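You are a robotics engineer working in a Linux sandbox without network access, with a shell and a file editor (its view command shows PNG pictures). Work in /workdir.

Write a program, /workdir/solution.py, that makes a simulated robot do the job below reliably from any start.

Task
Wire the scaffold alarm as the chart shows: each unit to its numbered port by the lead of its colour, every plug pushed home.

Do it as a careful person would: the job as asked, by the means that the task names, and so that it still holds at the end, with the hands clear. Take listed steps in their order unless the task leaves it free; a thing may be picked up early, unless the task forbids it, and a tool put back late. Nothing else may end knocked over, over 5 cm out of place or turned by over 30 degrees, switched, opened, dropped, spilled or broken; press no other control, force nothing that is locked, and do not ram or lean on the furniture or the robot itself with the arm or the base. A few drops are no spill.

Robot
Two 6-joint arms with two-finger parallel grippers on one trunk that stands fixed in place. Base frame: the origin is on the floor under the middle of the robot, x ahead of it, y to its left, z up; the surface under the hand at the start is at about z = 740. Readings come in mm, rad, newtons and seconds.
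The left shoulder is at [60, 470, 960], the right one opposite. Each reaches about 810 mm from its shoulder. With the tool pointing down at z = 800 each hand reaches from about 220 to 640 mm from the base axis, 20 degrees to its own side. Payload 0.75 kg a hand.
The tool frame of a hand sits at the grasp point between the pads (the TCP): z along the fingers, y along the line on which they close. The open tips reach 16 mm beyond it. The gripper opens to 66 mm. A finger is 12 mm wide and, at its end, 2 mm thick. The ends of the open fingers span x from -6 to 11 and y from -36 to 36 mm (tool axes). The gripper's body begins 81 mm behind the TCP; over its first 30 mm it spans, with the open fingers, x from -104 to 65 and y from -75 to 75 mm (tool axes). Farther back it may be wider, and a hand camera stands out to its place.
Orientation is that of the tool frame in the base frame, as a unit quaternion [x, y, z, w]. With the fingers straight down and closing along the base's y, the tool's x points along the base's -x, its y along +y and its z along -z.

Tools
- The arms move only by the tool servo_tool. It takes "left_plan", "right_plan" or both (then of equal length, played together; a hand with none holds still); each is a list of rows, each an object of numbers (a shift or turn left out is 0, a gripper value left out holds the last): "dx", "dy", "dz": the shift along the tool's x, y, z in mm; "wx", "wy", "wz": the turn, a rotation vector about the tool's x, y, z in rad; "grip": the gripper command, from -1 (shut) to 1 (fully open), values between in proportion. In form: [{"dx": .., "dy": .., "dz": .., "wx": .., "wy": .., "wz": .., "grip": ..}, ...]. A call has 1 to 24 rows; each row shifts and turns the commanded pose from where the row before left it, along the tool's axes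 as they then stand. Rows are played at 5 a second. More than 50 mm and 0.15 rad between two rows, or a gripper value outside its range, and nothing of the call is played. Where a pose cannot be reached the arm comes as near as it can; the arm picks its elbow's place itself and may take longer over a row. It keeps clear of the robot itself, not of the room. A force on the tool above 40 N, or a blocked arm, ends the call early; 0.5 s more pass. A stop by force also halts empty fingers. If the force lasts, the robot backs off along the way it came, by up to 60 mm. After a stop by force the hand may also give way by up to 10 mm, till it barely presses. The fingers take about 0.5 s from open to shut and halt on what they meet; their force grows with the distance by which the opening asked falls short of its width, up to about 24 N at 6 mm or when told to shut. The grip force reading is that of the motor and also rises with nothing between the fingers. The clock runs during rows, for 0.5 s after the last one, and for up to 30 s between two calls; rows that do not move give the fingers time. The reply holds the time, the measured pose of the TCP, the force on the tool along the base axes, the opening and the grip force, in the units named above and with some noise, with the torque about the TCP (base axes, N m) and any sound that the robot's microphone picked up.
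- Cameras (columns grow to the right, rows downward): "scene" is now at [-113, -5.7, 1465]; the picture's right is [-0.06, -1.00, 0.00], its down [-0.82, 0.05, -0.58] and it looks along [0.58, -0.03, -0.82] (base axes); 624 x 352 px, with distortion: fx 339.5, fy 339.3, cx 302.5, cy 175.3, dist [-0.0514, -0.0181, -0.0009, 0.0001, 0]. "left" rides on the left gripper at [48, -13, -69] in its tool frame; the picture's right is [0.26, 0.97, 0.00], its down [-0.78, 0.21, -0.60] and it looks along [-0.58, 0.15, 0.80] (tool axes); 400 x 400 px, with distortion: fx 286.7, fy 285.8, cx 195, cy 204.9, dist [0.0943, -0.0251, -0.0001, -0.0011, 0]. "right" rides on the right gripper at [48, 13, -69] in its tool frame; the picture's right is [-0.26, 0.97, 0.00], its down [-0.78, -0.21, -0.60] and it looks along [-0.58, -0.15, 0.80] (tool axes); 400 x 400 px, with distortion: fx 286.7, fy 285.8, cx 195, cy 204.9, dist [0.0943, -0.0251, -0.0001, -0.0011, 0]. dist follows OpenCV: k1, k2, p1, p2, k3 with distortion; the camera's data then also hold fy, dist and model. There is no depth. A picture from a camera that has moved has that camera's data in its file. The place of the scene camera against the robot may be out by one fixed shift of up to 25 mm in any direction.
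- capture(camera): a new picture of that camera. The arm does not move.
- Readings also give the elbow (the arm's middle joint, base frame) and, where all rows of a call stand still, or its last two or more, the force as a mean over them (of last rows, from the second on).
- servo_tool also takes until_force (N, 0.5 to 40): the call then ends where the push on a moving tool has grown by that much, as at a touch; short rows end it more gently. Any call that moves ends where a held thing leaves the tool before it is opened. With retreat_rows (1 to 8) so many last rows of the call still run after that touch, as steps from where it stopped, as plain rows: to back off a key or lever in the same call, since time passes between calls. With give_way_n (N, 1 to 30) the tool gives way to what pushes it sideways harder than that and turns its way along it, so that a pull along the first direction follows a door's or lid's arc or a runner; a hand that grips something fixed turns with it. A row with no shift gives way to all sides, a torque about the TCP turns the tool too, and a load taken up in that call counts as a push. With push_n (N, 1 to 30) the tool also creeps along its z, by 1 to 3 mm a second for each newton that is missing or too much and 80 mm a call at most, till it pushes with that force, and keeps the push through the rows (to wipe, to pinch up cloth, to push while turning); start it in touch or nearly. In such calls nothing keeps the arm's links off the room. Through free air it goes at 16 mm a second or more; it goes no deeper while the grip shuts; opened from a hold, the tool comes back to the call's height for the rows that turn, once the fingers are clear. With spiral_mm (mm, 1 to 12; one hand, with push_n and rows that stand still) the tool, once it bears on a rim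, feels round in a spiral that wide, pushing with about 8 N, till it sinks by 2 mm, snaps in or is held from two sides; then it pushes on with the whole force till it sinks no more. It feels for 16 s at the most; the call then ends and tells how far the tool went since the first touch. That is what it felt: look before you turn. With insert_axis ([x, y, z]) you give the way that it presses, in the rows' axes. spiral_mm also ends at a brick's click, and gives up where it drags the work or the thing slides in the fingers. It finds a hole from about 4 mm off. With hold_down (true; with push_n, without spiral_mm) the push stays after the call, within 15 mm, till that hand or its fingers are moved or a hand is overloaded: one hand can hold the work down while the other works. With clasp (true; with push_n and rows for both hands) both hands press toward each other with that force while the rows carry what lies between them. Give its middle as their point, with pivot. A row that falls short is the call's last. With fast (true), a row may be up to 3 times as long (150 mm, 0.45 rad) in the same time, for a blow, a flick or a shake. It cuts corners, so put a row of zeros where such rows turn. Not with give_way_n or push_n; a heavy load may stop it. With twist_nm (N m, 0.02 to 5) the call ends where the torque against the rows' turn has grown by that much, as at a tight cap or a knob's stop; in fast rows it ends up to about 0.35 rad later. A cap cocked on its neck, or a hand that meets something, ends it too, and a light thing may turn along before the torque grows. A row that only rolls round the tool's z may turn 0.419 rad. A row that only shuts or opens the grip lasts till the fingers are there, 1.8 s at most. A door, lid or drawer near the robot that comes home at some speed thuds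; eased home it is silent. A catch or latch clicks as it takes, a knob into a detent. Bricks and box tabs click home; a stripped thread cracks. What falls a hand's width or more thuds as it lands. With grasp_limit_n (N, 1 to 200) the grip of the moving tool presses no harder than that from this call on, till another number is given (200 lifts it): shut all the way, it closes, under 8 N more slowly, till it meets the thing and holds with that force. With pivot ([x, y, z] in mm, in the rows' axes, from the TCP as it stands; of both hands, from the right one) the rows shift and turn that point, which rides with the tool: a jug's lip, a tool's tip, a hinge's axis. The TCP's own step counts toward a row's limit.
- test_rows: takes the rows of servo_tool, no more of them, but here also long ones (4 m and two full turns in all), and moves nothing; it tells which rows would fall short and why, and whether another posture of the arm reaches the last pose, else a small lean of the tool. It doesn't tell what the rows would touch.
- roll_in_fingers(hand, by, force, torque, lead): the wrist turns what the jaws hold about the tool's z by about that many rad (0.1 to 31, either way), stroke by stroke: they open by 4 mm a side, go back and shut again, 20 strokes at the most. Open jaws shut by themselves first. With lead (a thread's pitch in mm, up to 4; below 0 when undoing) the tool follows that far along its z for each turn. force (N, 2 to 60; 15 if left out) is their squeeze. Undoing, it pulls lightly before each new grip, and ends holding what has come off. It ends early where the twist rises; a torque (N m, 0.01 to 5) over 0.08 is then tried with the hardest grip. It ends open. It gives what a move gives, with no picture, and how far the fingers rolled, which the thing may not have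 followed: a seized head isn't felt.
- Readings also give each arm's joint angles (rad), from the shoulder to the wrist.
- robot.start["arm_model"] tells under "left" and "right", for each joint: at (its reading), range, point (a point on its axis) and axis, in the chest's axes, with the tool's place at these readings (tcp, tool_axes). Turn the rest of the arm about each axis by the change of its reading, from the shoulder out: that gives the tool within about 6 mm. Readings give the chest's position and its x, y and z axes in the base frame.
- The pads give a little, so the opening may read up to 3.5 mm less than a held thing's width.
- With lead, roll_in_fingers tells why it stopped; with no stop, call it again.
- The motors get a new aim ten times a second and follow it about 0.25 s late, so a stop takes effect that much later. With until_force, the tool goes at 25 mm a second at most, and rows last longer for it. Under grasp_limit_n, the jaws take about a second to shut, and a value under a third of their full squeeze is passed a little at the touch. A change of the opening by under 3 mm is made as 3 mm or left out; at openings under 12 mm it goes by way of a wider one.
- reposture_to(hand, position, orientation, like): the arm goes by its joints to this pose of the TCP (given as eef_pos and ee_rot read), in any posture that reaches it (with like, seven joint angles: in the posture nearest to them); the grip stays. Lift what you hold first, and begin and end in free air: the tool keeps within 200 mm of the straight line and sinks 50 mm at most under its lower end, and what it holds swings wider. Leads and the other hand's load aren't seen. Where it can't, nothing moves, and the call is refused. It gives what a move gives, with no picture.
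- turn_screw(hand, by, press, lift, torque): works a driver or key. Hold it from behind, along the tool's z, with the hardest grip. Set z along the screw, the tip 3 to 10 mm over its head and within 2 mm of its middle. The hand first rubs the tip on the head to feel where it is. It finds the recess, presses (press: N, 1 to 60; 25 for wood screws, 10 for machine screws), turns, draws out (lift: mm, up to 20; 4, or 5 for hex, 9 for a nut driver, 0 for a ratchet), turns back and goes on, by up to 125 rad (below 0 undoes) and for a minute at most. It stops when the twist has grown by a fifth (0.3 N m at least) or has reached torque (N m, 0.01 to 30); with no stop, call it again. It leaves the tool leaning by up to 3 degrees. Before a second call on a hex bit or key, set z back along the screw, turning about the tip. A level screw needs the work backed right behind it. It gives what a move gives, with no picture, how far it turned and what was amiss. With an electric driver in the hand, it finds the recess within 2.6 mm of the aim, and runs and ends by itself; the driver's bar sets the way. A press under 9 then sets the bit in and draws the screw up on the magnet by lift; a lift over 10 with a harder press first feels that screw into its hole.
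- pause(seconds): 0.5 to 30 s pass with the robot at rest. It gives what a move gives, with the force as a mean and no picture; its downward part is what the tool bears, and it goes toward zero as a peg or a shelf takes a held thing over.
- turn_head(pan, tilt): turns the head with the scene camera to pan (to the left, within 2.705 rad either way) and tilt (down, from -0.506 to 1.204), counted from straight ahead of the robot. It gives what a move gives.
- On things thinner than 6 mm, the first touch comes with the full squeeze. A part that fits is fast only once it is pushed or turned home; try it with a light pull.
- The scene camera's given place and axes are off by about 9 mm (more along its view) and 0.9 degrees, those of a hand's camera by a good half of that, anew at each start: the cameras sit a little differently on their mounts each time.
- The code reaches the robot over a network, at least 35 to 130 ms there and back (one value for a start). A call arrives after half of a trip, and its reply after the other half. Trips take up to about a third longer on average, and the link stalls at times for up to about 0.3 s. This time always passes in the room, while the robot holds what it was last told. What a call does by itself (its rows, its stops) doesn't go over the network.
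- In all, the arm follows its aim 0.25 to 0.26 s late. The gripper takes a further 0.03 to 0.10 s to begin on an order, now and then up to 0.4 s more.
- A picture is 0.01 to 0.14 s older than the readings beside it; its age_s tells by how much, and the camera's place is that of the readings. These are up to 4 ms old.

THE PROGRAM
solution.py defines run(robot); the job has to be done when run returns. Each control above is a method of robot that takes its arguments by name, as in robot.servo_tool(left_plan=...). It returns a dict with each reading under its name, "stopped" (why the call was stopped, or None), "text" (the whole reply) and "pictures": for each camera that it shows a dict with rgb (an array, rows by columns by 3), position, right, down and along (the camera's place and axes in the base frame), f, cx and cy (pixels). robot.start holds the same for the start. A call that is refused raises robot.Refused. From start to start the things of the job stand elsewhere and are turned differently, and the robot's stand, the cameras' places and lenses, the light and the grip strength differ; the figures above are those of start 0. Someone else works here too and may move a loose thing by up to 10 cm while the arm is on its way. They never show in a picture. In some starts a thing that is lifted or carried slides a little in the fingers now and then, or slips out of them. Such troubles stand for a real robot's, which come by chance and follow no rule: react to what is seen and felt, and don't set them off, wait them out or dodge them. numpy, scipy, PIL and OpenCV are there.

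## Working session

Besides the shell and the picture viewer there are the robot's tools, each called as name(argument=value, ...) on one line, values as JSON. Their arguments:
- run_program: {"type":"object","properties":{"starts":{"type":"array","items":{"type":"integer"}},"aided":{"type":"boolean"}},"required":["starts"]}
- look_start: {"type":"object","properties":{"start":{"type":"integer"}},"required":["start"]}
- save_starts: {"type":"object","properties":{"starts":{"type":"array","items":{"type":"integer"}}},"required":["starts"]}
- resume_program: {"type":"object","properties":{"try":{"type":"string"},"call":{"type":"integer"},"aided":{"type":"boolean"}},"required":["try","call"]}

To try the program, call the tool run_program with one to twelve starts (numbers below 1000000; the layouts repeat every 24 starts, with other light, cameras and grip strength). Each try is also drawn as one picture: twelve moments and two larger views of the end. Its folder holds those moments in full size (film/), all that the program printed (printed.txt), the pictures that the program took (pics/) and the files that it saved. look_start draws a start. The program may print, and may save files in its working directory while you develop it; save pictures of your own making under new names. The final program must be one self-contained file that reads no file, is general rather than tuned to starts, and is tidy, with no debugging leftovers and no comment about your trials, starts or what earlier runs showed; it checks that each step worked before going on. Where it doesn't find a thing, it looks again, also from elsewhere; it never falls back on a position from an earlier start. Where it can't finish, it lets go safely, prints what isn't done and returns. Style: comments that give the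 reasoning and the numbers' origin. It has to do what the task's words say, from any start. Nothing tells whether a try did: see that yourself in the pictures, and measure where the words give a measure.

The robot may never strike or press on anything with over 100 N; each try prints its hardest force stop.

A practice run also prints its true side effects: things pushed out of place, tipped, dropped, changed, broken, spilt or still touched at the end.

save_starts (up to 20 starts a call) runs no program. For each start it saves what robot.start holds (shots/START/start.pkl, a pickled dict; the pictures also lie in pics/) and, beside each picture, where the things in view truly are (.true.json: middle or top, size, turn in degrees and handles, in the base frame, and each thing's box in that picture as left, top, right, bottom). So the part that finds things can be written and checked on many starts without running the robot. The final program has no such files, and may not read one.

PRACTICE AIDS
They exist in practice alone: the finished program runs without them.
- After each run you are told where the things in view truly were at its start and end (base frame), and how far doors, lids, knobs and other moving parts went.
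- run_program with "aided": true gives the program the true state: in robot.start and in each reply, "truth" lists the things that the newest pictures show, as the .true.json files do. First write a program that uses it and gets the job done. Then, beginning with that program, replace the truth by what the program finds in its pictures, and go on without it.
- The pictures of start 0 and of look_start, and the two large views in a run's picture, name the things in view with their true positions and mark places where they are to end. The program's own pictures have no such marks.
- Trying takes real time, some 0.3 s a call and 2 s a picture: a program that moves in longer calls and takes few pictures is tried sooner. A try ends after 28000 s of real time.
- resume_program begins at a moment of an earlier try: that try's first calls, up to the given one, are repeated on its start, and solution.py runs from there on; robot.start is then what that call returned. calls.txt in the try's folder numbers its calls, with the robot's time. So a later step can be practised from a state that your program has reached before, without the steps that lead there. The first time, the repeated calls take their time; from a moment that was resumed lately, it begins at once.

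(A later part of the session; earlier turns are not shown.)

```bash
cd /workdir && ls -la src dev runs && wc -l src/*.py && cat build.sh dev/wrap.py dev/lib.py
```

```text
dev:
total 124
drwxr-xr-x 2 agent agent 4096 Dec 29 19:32 .
drwxr-xr-x 9 agent agent 4096 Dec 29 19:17 ..
-rw-r--r-- 1 agent agent  968 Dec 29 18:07 a1.py
-rw-r--r-- 1 agent agent  527 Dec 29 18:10 a2.py
-rw-r--r-- 1 agent agent 2655 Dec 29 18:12 a3.py
-rw-r--r-- 1 agent agent 1733 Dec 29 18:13 a4.py
-rw-r--r-- 1 agent agent 2409 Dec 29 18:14 a5.py
-rw-r--r-- 1 agent agent 1883 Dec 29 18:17 a6.py
-rw-r--r-- 1 agent agent  403 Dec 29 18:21 a7.py
-rw-r--r-- 1 agent agent 1151 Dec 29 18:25 a8.py
-rw-r--r-- 1 agent agent 1138 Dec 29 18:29 a9.py
-rw-r--r-- 1 agent agent 2846 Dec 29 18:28 arm0.py
-rw-r--r-- 1 agent agent 2645 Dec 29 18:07 base.py
-rw-r--r-- 1 agent agent 1692 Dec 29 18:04 e1.py
-rw-r--r-- 1 agent agent 1890 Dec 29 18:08 e2.py
-rw-r--r-- 1 agent agent 1983 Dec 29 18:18 e3.py
-rw-r--r-- 1 agent agent 2217 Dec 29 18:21 e4.py
-rw-r--r-- 1 agent agent 2941 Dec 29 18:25 e5.py
-rw-r--r-- 1 agent agent  780 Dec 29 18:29 e6.py
-rw-r--r-- 1 agent agent 2646 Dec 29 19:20 e7.py
-rw-r--r-- 1 agent agent 1813 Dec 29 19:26 lib.py
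-rw-r--r-- 1 agent agent  824 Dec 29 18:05 mont.py
-rw-r--r-- 1 agent agent  704 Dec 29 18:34 rows.npy
-rw-r--r-- 1 agent agent 4676 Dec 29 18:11 sfm.py
-rw-r--r-- 1 agent agent  400 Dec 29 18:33 t1.py
-rw-r--r-- 1 agent agent 1601 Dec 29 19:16 t2.py
-rw-r--r-- 1 agent agent  885 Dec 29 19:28 t3.py
-rw-r--r-- 1 agent agent 1159 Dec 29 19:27 t4.py
-rw-r--r-- 1 agent agent 1273 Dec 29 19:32 t5.py
-rw-r--r-- 1 agent agent 1330 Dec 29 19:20 wrap.py

runs:
total 72
drwxr-xr-x 18 agent agent 4096 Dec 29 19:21 .
drwxr-xr-x  9 agent agent 4096 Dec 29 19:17 ..
drwxr-xr-x  4 agent agent 4096 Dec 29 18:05 003_start9
drwxr-xr-x  4 agent agent 4096 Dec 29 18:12 004_start9
drwxr-xr-x  4 agent agent 4096 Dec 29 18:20 005_start9
drwxr-xr-x  4 agent agent 4096 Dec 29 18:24 006_start9
drwxr-xr-x  4 agent agent 4096 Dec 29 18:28 007_start9
drwxr-xr-x  4 agent agent 4096 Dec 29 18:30 008_start9
drwxr-xr-x  4 agent agent 4096 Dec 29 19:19 009_start25
drwxr-xr-x  4 agent agent 4096 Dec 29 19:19 009_start33
drwxr-xr-x  4 agent agent 4096 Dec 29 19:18 009_start42
drwxr-xr-x  4 agent agent 4096 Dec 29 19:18 009_start47
drwxr-xr-x  4 agent agent 4096 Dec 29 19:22 010_start16
drwxr-xr-x  4 agent agent 4096 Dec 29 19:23 010_start28
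drwxr-xr-x  4 agent agent 4096 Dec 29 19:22 010_start30
drwxr-xr-x  4 agent agent 4096 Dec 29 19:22 010_start39
drwxr-xr-x  4 agent agent 4096 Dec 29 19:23 010_start42
drwxr-xr-x  4 agent agent 4096 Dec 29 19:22 010_start47

src:
total 88
drwxr-xr-x 2 agent agent  4096 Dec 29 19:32 .
drwxr-xr-x 9 agent agent  4096 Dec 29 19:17 ..
-rw-r--r-- 1 agent agent  8434 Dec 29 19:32 a_head.py
-rw-r--r-- 1 agent agent 12503 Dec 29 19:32 b_arm.py
-rw-r--r-- 1 agent agent  9952 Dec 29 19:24 c_row.py
-rw-r--r-- 1 agent agent  8845 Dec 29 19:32 d_plugs.py
-rw-r--r-- 1 agent agent  4578 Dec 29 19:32 e_bench.py
-rw-r--r-- 1 agent agent  3923 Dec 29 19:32 f_plan.py
-rw-r--r-- 1 agent agent 13067 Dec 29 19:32 g_job.py
  176 src/a_head.py
  241 src/b_arm.py
  199 src/c_row.py
  160 src/d_plugs.py
   85 src/e_bench.py
   73 src/f_plan.py
  267 src/g_job.py
 1201 total
#!/bin/bash
cd /workdir
if [ "$1" = dev ]; then cat src/*.py $2 dev/wrap.py > solution.py; else cat src/*.py | grep -v '#dbg$' > solution.py; fi
python3 -m py_compile solution.py && wc -l solution.py


# ---- development logging
import pickle, time, copy
np.set_printoptions(precision=2, suppress=True, linewidth=170)
_VIEWS, _CALLS = [], []
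_run, _look = run, Arm.look
def _logged_look(self, *a, **k):
    v = _look(self, *a, **k)
    _VIEWS.append(dict(call=len(_CALLS), arm=self.name, place=v.place.copy(), axes=v.axes.copy(), tool=self.tool(), opening=self.opening,
                       joints=self.joints.copy(), cal=self.calibration.values.copy(), pose=self.pose()))
    return v
Arm.look = _logged_look
class _Proxy:
    def __init__(s, r): s._r = r; s.start = r.start; s.Refused = r.Refused
    def __getattr__(s, n):
        f = getattr(s._r, n)
        def g(**k):
            r = f(**k); _CALLS.append((n, k, r)); return r
        return g
_print = print
def print(*a, **k): _print(f'[{len(_CALLS)}]', *a, **k)
def run(robot):
    t = time.process_time()
    try: _run(_Proxy(robot))
    finally:
        print('cpu', round(time.process_time() - t), 'pics', len(_VIEWS))
        if not globals().get('OFFLINE'):
            import io
            for n, k, r in _CALLS:
                for p in (r.get('pictures') or {}).values():
                    p['rgb'] = cv2.imencode('.png', np.asarray(p['rgb'], np.uint8))[1]
            pickle.dump(dict(start=robot.start, calls=_CALLS, views=_VIEWS), open('log.pkl', 'wb'))
import glob,pickle,numpy as np,time,sys,os
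np.set_printoptions(precision=2,suppress=True,linewidth=170)
exec(''.join(open(f).read() for f in sorted(glob.glob('/workdir/src/*.py'))))
def load(run):
    d=glob.glob(f'/workdir/runs/{run}*')[0] if not os.path.isdir(run) else run
    L=pickle.load(open(d+'/log.pkl','rb'))
    for n,k,r in L['calls']:
        for p in (r.get('pictures') or {}).values(): p['rgb']=cv2.imdecode(p['rgb'],1)
    return L
def views(L):
    out=[]
    for m in L['views']:
        v=View(L['calls'][m['call']-1][2]['pictures'][m['arm']],m['place'],m['axes']);v.mask_fingers(*m['tool'],m['opening']);v.meta=m;out.append(v)
    return out
def mont(ims,cols,out='/workdir/m1.png',scale=1,labels=None,flip=True):
    R=[]
    for i,im in enumerate(ims):
        im=np.clip(im,0,255).astype(np.uint8)
        if im.ndim==2: im=np.dstack([im]*3)
        im=im[...,::-1].copy()
        if flip: im=im[::-1,::-1].copy()
        if scale!=1: im=cv2.resize(im,None,fx=scale,fy=scale,interpolation=cv2.INTER_CUBIC if scale>1 else cv2.INTER_AREA)
        if labels is not None: cv2.putText(im,str(labels[i]),(2,12),0,0.45,(0,255,255),1)
        R.append(im)
    H=max(i.shape[0] for i in R);W=max(i.shape[1] for i in R)
    M=np.zeros(((len(R)+cols-1)//cols*H,cols*W,3),np.uint8)
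    for k,i in enumerate(R): M[k//cols*H:k//cols*H+i.shape[0],k%cols*W:k%cols*W+i.shape[1]]=i
    cv2.imwrite(out,M)
def draw(im,view,place,axes,col=(255,0,255),s=1):
    C=grid([-1,1],[-1,1],[-1,1])*BODY_HALF
    P=(view.pixels(np.vstack([C,[[13,0,0],[22,0,0],[-13,0,0],[-23,0,0]]])@axes.T+place)+0.5)*s-0.5
    for i,j in [(i,j) for i in range(8) for j in range(i) if bin(i^j).count('1')==1]+[(8,9)]:
        cv2.line(im,tuple((P[i]*16).astype(int).tolist()),tuple((P[j]*16).astype(int).tolist()),col,1,cv2.LINE_AA,4)
```

```bash
cd /workdir && cat src/a_head.py src/b_arm.py
```

```text
"""Wire the scaffold alarm: each unit to its numbered port by the lead of its colour.

The head camera finds the row of units.  Each arm then calibrates its joint readings and its
camera on the row's sockets, and the hand cameras map the loose plugs.  Plug by plug, a hand
takes the body between its fingertips, measures how it sits there, leads the pin into the socket
and pushes it home along its axis.  At the end all sixteen sockets are looked at once more.

Lengths are in mm and angles in rad.  Unless said otherwise, places are in the site frame: its
origin is on the table under the middle of the hub's face, x points into that face, y to the left
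and z up.
"""
import cv2
import numpy as np
from scipy.spatial.transform import Rotation

# ---------------------------------------------------------------------------------------------
# The equipment.  Its dimensions were measured by triangulation in hand-camera pictures.

SOCKET_Z = 36.0
UNIT_Y = {"BATTERY": 385.0, "SIREN": 320.0, "BEACON": 255.0, "KEYPAD": 190.0,
          "MOTION": -190.0, "CAMERA": -255.0, "GATE": -320.0, "LAMP": -385.0}
PORT_Y = {f"port {n}": 162.0 - 36.0 * n for n in range(1, 9)}
SOCKETS = {name: np.array([0.0, y, SOCKET_Z]) for name, y in {**UNIT_Y, **PORT_Y}.items()}
UNIT_PAINT = {"BATTERY": (45, 42, 45), "SIREN": (180, 30, 30), "BEACON": (50, 48, 52),
              "KEYPAD": (90, 90, 100), "MOTION": (205, 200, 195), "CAMERA": (205, 200, 195),
              "GATE": (25, 115, 55), "LAMP": (210, 170, 20)}
# What stands on each unit's box: the x of its front and the z of its top.
UNIT_TOP = {"BATTERY": (8, 80), "SIREN": (-2, 118), "BEACON": (6, 114), "KEYPAD": (0, 73),
            "MOTION": (4, 108), "CAMERA": (-5, 112), "GATE": (8, 86), "LAMP": (8, 114)}
BOARD_TOP, UNIT_BOX_TOP, HUB_TOP = 14.0, 68.0, 80.0
UNIT_HALF, HUB_HALF, BOARD_HALF = 27.0, 150.0, 432.0

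# A plug, along its own x from the middle of its square body.
BODY_HALF = np.array([13.0, 6.5, 6.5])
PIN_TIP, PIN_RADIUS = 22.0, 2.25
BOOT_END, BOOT_RADII = -23.0, (4.0, 2.9)
PIN_LENGTH = PIN_TIP - BODY_HALF[0]

CHART = {"red": ("BATTERY", "port 1"), "orange": ("BEACON", "port 2"), "white": ("SIREN", "port 3"),
         "green": ("MOTION", "port 4"), "blue": ("KEYPAD", "port 5"), "yellow": ("GATE", "port 6"),
         "purple": ("CAMERA", "port 7"), "black": ("LAMP", "port 8")}

X, Y, Z = np.eye(3)
RNG = np.random.default_rng(0)


class Failed(Exception):
    """A step did not work; the message says which."""


# ---------------------------------------------------------------------------------------------
# Geometry

def turn(vector):
    return cv2.Rodrigues(np.asarray(vector, float))[0]


def turn_of(matrix):
    return Rotation.from_matrix(matrix).as_rotvec()


def wrap(angle):
    return (angle + np.pi) % (2 * np.pi) - np.pi


def frame(yaw, tilt=0.0, roll=0.0):
    """Axes with x heading along yaw, rolled about that heading and then raised by tilt."""
    return Rotation.from_euler("ZXY", np.stack(np.broadcast_arrays(yaw, roll, -tilt), -1)).as_matrix()


FINGERS_DOWN = np.diag([-1.0, 1.0, -1.0])


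def hand_axes(yaw, tilt, roll=0.0):
    """Tool axes with the camera looking along yaw and the fingers pointing down and, by tilt, ahead."""
    return frame(yaw, tilt, roll) @ FINGERS_DOWN


def hand_angles(axes):
    yaw, roll, pitch = Rotation.from_matrix(axes @ FINGERS_DOWN).as_euler("ZXY")
    return np.array([yaw, -pitch, roll])


def grid(*ranges):
    return np.stack(np.meshgrid(*ranges, indexing="ij"), -1).reshape(-1, len(ranges)).astype(float)


def climb(score, start, spread, rounds=6, count=300):
    """Maximise score by the cross-entropy method: sample, keep the best tenth, narrow down."""
    best, cover = np.array(start, float), np.diag(np.square(spread, dtype=float))
    middle, top = best, -np.inf
    for _ in range(rounds):
        tries = middle + RNG.standard_normal((count, len(best))) @ np.linalg.cholesky(cover).T
        tries[0], tries[1] = best, middle
        values = score(tries)
        order = np.argsort(-values)
        best, top, elite = tries[order[0]], values[order[0]], tries[order[:count // 10]]
        middle, cover = elite.mean(0), 0.85 * np.cov(elite.T) + 0.15 * cover
    return best, top


# ---------------------------------------------------------------------------------------------
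# Pictures

def finger_planes(opening, side, margin):
    """Half-spaces (n, d), n.p <= d in tool axes, that enclose one finger: a wedge 10 mm wide and
    1.5 mm thick at its tip, 16.5 mm beyond the TCP, that grows towards the gripper's body."""
    planes = [((0, 0, 1), 16.5), ((0, 0, -1), 75.0),
              ((0, -side, 0), -opening / 2), ((0, side, 0.38), opening / 2 + 7.8),
              ((-1, 0, 0.39), 8.5), ((1, 0, 0.33), 13.5)]
    return [(np.array(n, float), d + margin) for n, d in planes]


class View:
    """A picture with its camera's lens and its place and axes."""

    def __init__(self, picture, place=None, axes=None):
        self.rgb = np.asarray(picture["rgb"], np.float32)
        self.focal = np.array([picture["f"], picture.get("fy", picture["f"])])
        self.centre = np.array([picture["cx"], picture["cy"]])
        self.lens = np.array(picture.get("dist", np.zeros(5)), float)
        self.size = np.array(self.rgb.shape[1::-1])
        self.place = np.array(picture["position"], float) if place is None else place
        self.axes = np.column_stack([picture[k] for k in ("right", "down", "along")]) if axes is None else axes
        self.clear = np.ones(self.rgb.shape[:2], np.float32)

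    def pixels(self, points):
        """Where points show.  Those behind or far beside the lens are put outside the picture."""
        local = ((points - self.place) @ self.axes).astype(np.float32)
        depth = np.maximum(local[..., 2], 1.0)
        a, b = local[..., 0] / depth, local[..., 1] / depth
        r2 = np.minimum(a * a + b * b, 2.0)
        k1, k2, p1, p2, k3 = self.lens.tolist()
        radial = 1 + r2 * (k1 + r2 * (k2 + r2 * k3))
        u = (a * radial + 2 * p1 * a * b + p2 * (r2 + 2 * a * a)) * float(self.focal[0]) + float(self.centre[0])
        v = (b * radial + 2 * p2 * a * b + p1 * (r2 + 2 * b * b)) * float(self.focal[1]) + float(self.centre[1])
        return np.where(((r2 < 1.8) & (depth > 1.0))[..., None], np.stack([u, v], -1), np.float32(-99))

    def rays(self, pixels):
        lens = np.array([[self.focal[0], 0, self.centre[0]], [0, self.focal[1], self.centre[1]], [0, 0, 1]])
        flat = cv2.undistortPoints(np.asarray(pixels, float).reshape(-1, 1, 2), lens, self.lens).reshape(-1, 2)
        return np.column_stack([flat, np.ones(len(flat))]) @ self.axes.T

    def mask_fingers(self, tool_place, tool_axes, opening, margin=1.5):
        """Mark the pixels whose rays meet a finger (every other pixel is fine enough)."""
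        columns, rows = np.arange(0, self.size[0], 2) + 0.5, np.arange(0, self.size[1], 2) + 0.5
        rays = self.rays(grid(rows, columns)[:, ::-1]) @ tool_axes
        eye = (self.place - tool_place) @ tool_axes
        hidden = np.zeros(len(rays), bool)
        for side in (-1, 1):
            enter, leave = np.zeros(len(rays)), np.full(len(rays), 1e4)
            for normal, limit in finger_planes(opening, side, margin):
                rate = rays @ normal
                reach = (limit - eye @ normal) / np.where(np.abs(rate) < 1e-9, 1e-9, rate)
                enter = np.where(rate < 0, np.maximum(enter, reach), enter)
                leave = np.where(rate >= 0, np.minimum(leave, reach), leave)
            hidden |= enter < leave
        self.clear = cv2.resize(np.float32(~hidden).reshape(len(rows), -1), tuple(self.size.tolist()))

    def hide(self, corners):
        """Mark the pixels that a convex thing with these corners covers."""
        pixels = self.pixels(corners)
        pixels = pixels[pixels[:, 0] != -99]
        if len(pixels) > 2:
            cv2.fillConvexPoly(self.clear, cv2.convexHull(np.int32(np.round(pixels))), 0.0)

    def shows(self, points):
        """The share of these points that is in the picture and not marked as hidden."""
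        return sample(self.clear, self.pixels(points)).mean()


def sample(image, pixels):
    """Bilinear values of image at an array of pixels; 0 outside it."""
    table = np.asarray(pixels, np.float32).reshape(len(pixels), -1, 2)
    return cv2.remap(image, table, None, cv2.INTER_LINEAR).reshape(pixels.shape[:-1] + image.shape[2:])



# ---------------------------------------------------------------------------------------------
# The arms.  A pose is six numbers: the place of the grip point, and the hand's yaw, tilt and roll.

# The middle of the patch on which the fingertips hold a plug, in tool axes.
GRIP_POINT = np.array([2.5, 0.0, 9.0])


def tool_of(poses):
    """The TCP's place and the tool axes that belong to poses."""
    axes = hand_axes(poses[..., 3], poses[..., 4], poses[..., 5])
    return poses[..., :3] - axes @ GRIP_POINT, axes


def shifted(pose, shift):
    return pose + np.r_[shift, 0, 0, 0]


def spin(axis, a, b):
    """The angle about axis that turns a towards b."""
    return np.arctan2(np.cross(a, b) @ axis, (a * b).sum(-1) - (a @ axis) * (b @ axis))


class Chain:
    """The kinematics of one arm, in the base frame."""

    # The readings list seven joints; the third is a blank.
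    USED = [0, 1, 3, 4, 5, 6]

    def __init__(self, model, chest):
        self.at = np.array(model["at"])[self.USED]
        self.range = np.array(model["range"])[self.USED]
        self.points = np.array(model["point"])[self.USED] + chest
        self.axes = np.array(model["axis"])[self.USED]
        self.axes /= np.linalg.norm(self.axes, axis=1, keepdims=True)
        self.tool = np.array(model["tcp"]) + chest, Rotation.from_matrix(np.transpose(model["tool_axes"])).as_matrix()

    def forward(self, joints):
        """The TCP's place, the tool axes, and the 6 x 6 Jacobian (shift, then turn)."""
        turned, shift = np.eye(3), np.zeros(3)
        axes, points = np.empty((2, 6, 3))
        for i, angle in enumerate(joints - self.at):
            axes[i], points[i] = turned @ self.axes[i], turned @ self.points[i] + shift
            turned = turned @ turn(self.axes[i] * angle)
            shift = points[i] - turned @ self.points[i]
        place = turned @ self.tool[0] + shift
        return place, turned @ self.tool[1], np.vstack([np.cross(axes, place - points).T, axes.T])

    def inverse(self, places, axes):
        """Joint angles for n tool poses, with the elbow up and the wrist bent down.  The last three
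        axes meet in a point, which settles the first three.  Out of reach, the elbow is straight."""
        def joint(i, angles):
            return Rotation.from_rotvec(np.outer(angles, self.axes[i]))

        a = self.axes
        shoulder, elbow, wrist = self.points[[1, 2, 4]]
        upper, fore = shoulder - elbow, wrist - elbow
        whole = Rotation.from_matrix(axes @ self.tool[1].T)
        target = places - whole.apply(self.tool[0] - wrist) - shoulder
        cosine = (upper @ upper + fore @ fore - (target ** 2).sum(1)) / (2 * np.linalg.norm(upper) * np.linalg.norm(fore))
        inner, bend = spin(a[2], upper, fore), spin(a[4], a[3], a[5])
        q0 = spin(a[0], wrist - shoulder, target)
        q2 = np.sign(inner) * np.arccos(np.clip(cosine, -1, 1)) - inner
        q1 = spin(a[1], joint(2, q2).apply(fore) - upper, joint(0, -q0).apply(target))
        rest = (joint(0, q0) * joint(1, q1) * joint(2, q2)).inv() * whole
        q4 = np.sign(bend) * np.arccos(np.clip(rest.apply(a[5]) @ a[3], -1, 1)) - bend
        q3 = spin(a[3], joint(4, q4).apply(a[5]), rest.apply(a[5]))
        q5 = spin(a[5], a[4], ((joint(3, q3) * joint(4, q4)).inv() * rest).apply(a[4]))
        return wrap(self.at + np.column_stack([q0, q1, q2, q3, q4, q5]))


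class Arm:
    """Moves one hand in the site frame, allowing for the calibration and for the joints' play."""

    # Joint angle by torque, in mrad per N m, from the give of the arm under a push.
    SOFTNESS = 1000 / np.array([140.0, 200.0, 300.0, 110.0, 190.0, 60.0])
    # How much of a change in a joint's lag one way holds for the other way too.  The shoulder's and
    # the elbow's friction grows with their load; in the others only the middle of the play drifts.
    DRIFT = np.array([0.9, 0.0, 0.0, 1.0, 0.5, 1.0])

    def __init__(self, robot, index, calibration):
        self.robot, self.index, self.calibration = robot, index, calibration
        self.name, self.side = (("left", 1), ("right", -1))[index]
        self.chain = Chain(robot.start["arm_model"][self.name], np.array(robot.start["chest position"]))
        self.read(robot.start)
        self.aim = self.joints.copy()
        place, axes = self.read_tool()
        view = View(robot.start["pictures"][self.name])
        self.mount = (view.place - place) @ axes, Rotation.from_matrix(axes.T @ view.axes).as_matrix()
        # Friction leaves a joint short of its aim: by the first row when it rose, by the second
        # when it fell.  These are first guesses; every free move updates them.
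        self.lags = np.array([[-3, -14, -8, -3, -5, -3], [3, 16, 8, 3, 8, 3]]) / 1000

    def read_tool(self):
        return np.array(self.reply[self.name + "_eef_pos"]), Rotation.from_quat(self.reply[self.name + "_ee_rot"]).as_matrix()

    def read(self, reply):
        """Take in a reply.  Joint angles are rounded to 1 mrad, so the tool's pose refines them."""
        self.reply = reply
        self.opening = reply[self.name + "_gripper_width"]
        joints = np.array(reply[self.name + "_joint angles"])[Chain.USED]
        place, axes, jacobian = self.chain.forward(joints)
        read_place, read_axes = self.read_tool()
        rates = np.vstack([np.eye(6) / 0.0006, jacobian[:3] / 0.15, jacobian[3:] / 0.001])
        misses = np.r_[np.zeros(6), (read_place - place) / 0.15, turn_of(read_axes @ axes.T) / 0.001]
        self.joints = joints + np.linalg.lstsq(rates, misses, rcond=None)[0]

    def force(self):
        return np.array(self.reply[self.name + "_contact_force"]) @ self.calibration.site()[1]

    def tool(self, joints=None):
        """Where the TCP and the tool axes truly are, in the site frame."""
        origin, site = self.calibration.site()
        place, axes, _ = self.chain.forward((self.joints if joints is None else joints) + self.calibration.of(self)[0])
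        return (place - origin) @ site, site.T @ axes

    def pose(self):
        place, axes = self.tool()
        return self.unwound(np.r_[place + axes @ GRIP_POINT, hand_angles(axes)])

    def unwound(self, poses):
        """Poses with their yaw within half a turn of the arm's own heading, as the wrist needs it."""
        origin, site = self.calibration.site()
        way = poses[..., :3] - (self.chain.points[1] - origin) @ site
        heading = np.arctan2(way[..., 1], way[..., 0])
        poses = np.array(poses, float)
        poses[..., 3] = heading + wrap(poses[..., 3] - heading)
        return poses

    def joints_for(self, poses):
        """What the joints have to read at each of n poses."""
        origin, site = self.calibration.site()
        places, axes = tool_of(poses)
        return self.chain.inverse(places @ site.T + origin, site @ axes) - self.calibration.of(self)[0]

    def strain(self, poses):
        """For each of n poses: 0 where the arm is at ease and 1 at the edge of what it does well: a
        joint near its stop, the elbow nearly straight (at 0.2 rad) or the wrist (at 0)."""
        joints = self.joints_for(poses)
        to_stop = np.minimum(joints - self.chain.range[:, 0], self.chain.range[:, 1] - joints).min(1)
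        return np.max([(0.35 - to_stop) / 0.25, (1.0 - joints[:, 2]) / 0.42, (0.7 - joints[:, 4]) / 0.42, 0 * to_stop], axis=0)

    def effort(self, poses):
        strain = self.strain(poses)
        return np.where(strain > 1, np.inf, strain ** 2)

    def easiest(self, pose, shifts, tilts, rolls):
        """The least strained of the poses that lie by one of these shifts to the arm's own side, tilts
        and rolls from the given one; small changes are preferred.  None if all are out of reach."""
        changes = grid([0], shifts, [0], [0], tilts, rolls) * [1, self.side, 1, 1, 1, -self.side]
        poses = pose + changes
        costs = self.effort(poses) + ((changes / [1, 150, 1, 1, 0.7, 0.9]) ** 2).sum(1)
        return poses[costs.argmin()] if np.isfinite(costs.min()) else None

    def camera_on(self, place, axes):
        """The camera's place and axes on a tool that has these."""
        _, shift, twist = self.calibration.of(self)
        return place + axes @ (self.mount[0] + shift), axes @ turn(twist) @ self.mount[1]

    def look(self):
        view = View(self.robot.capture(camera=self.name)["pictures"][self.name])
        self.place_view(view)
        view.mask_fingers(*self.tool(), self.opening)
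        return view

    def place_view(self, view):
        view.place, view.axes = self.camera_on(*self.tool())

    def rows_to(self, aims, longest=48.0, widest=0.145):
        """Rows that lead the commanded pose through these joint aims, one each if the limits allow."""
        rows = []
        place, axes, _ = self.chain.forward(self.aim)
        for aim in aims:
            next_place, next_axes, _ = self.chain.forward(aim)
            shift, twist = next_place - place, turn_of(axes.T @ next_axes)
            parts = int(max(np.linalg.norm(shift) / longest, np.linalg.norm(twist) / widest)) + 1
            for part in range(parts):
                step = np.r_[shift @ axes @ turn(twist * part / parts), twist] / parts
                rows.append(dict(zip(("dx", "dy", "dz", "wx", "wy", "wz"), step.tolist())))
            place, axes = next_place, next_axes
        return rows

    def may_go(self, poses):
        """Whether the robot, which keeps clear of its own body, would let the hand go through poses."""
        rows = self.rows_to(self.joints_for(np.array(poses)), 1000.0, 1.0)
        return "fall short" not in self.robot.test_rows(**{self.name + "_plan": rows})["text"]

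    def play(self, aims, opening=None):
        rows = self.rows_to(aims)
        if opening is not None:
            rows[0]["grip"] = opening / 33.0 - 1
        self.aim = np.array(aims[-1])
        for first in range(0, len(rows), 24):
            self.read(self.robot.servo_tool(**{self.name + "_plan": rows[first:first + 24]}))
            if self.reply["stopped"]:
                # After a stop the commanded pose is the measured one.
                self.aim = self.joints.copy()
                raise Failed(self.reply["stopped"])

    def route(self, poses, step):
        """Poses, at most step mm and 0.12 rad apart, that ease from each given one to the next."""
        start, parts = self.pose(), []
        for goal in self.unwound(np.array(poses)):
            change = goal - start
            count = int(1.57 * max(np.linalg.norm(change[:3]) / step, np.linalg.norm(change[3:]) / 0.12)) + 2
            parts.append(start + np.outer(1 - np.cos(np.pi * np.arange(1, count + 1) / count), change) / 2)
            start = goal
        return np.vstack(parts)

    def move(self, *poses, step=36.0, opening=None, free=True):
        """Go through poses, aiming each joint past its goal by its lag.  Not free: it may touch."""
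        lag, last, way, aims = self.joints - self.aim, self.joints, np.zeros(6), []
        for joints in self.joints_for(self.route(poses, step)):
            moving = np.abs(joints - last) > 0.001
            way, last = np.where(moving, np.sign(joints - last), way), np.where(moving, joints, last)
            aims.append(joints - np.where(way > 0, self.lags[0], np.where(way < 0, self.lags[1], lag)))
        before = self.joints
        self.play(aims, opening)
        if free:
            # The play comes to 20 mm at the most; twice that means the arm was held back.
            if np.linalg.norm(self.pose()[:3] - poses[-1][:3]) > 40:
                self.reset_aim()
                raise Failed(f"{self.name} hand did not get where it was sent")
            way = way * (np.abs(self.joints - before) > 0.0015)
            lag = self.joints - self.aim
            surprise = 0.7 * (lag - np.where(way > 0, self.lags[0], self.lags[1])) * np.abs(way)
            self.lags += surprise * np.where([way > 0, way < 0], 1.0, self.DRIFT)

    def reset_aim(self):
        """Command the pose that the hand has, whatever was commanded before."""
        self.read(self.robot.reposture_to(hand=self.name, position=self.reply[self.name + "_eef_pos"],
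                                          orientation=self.reply[self.name + "_ee_rot"]))
        self.aim = self.joints.copy()

    def relax(self):
        """Stop pressing: aim each joint at the middle of its play."""
        self.play([self.joints - self.lags.mean(0)] * 2)

    def grip(self, opening):
        self.play([self.aim] * 3, opening)
```

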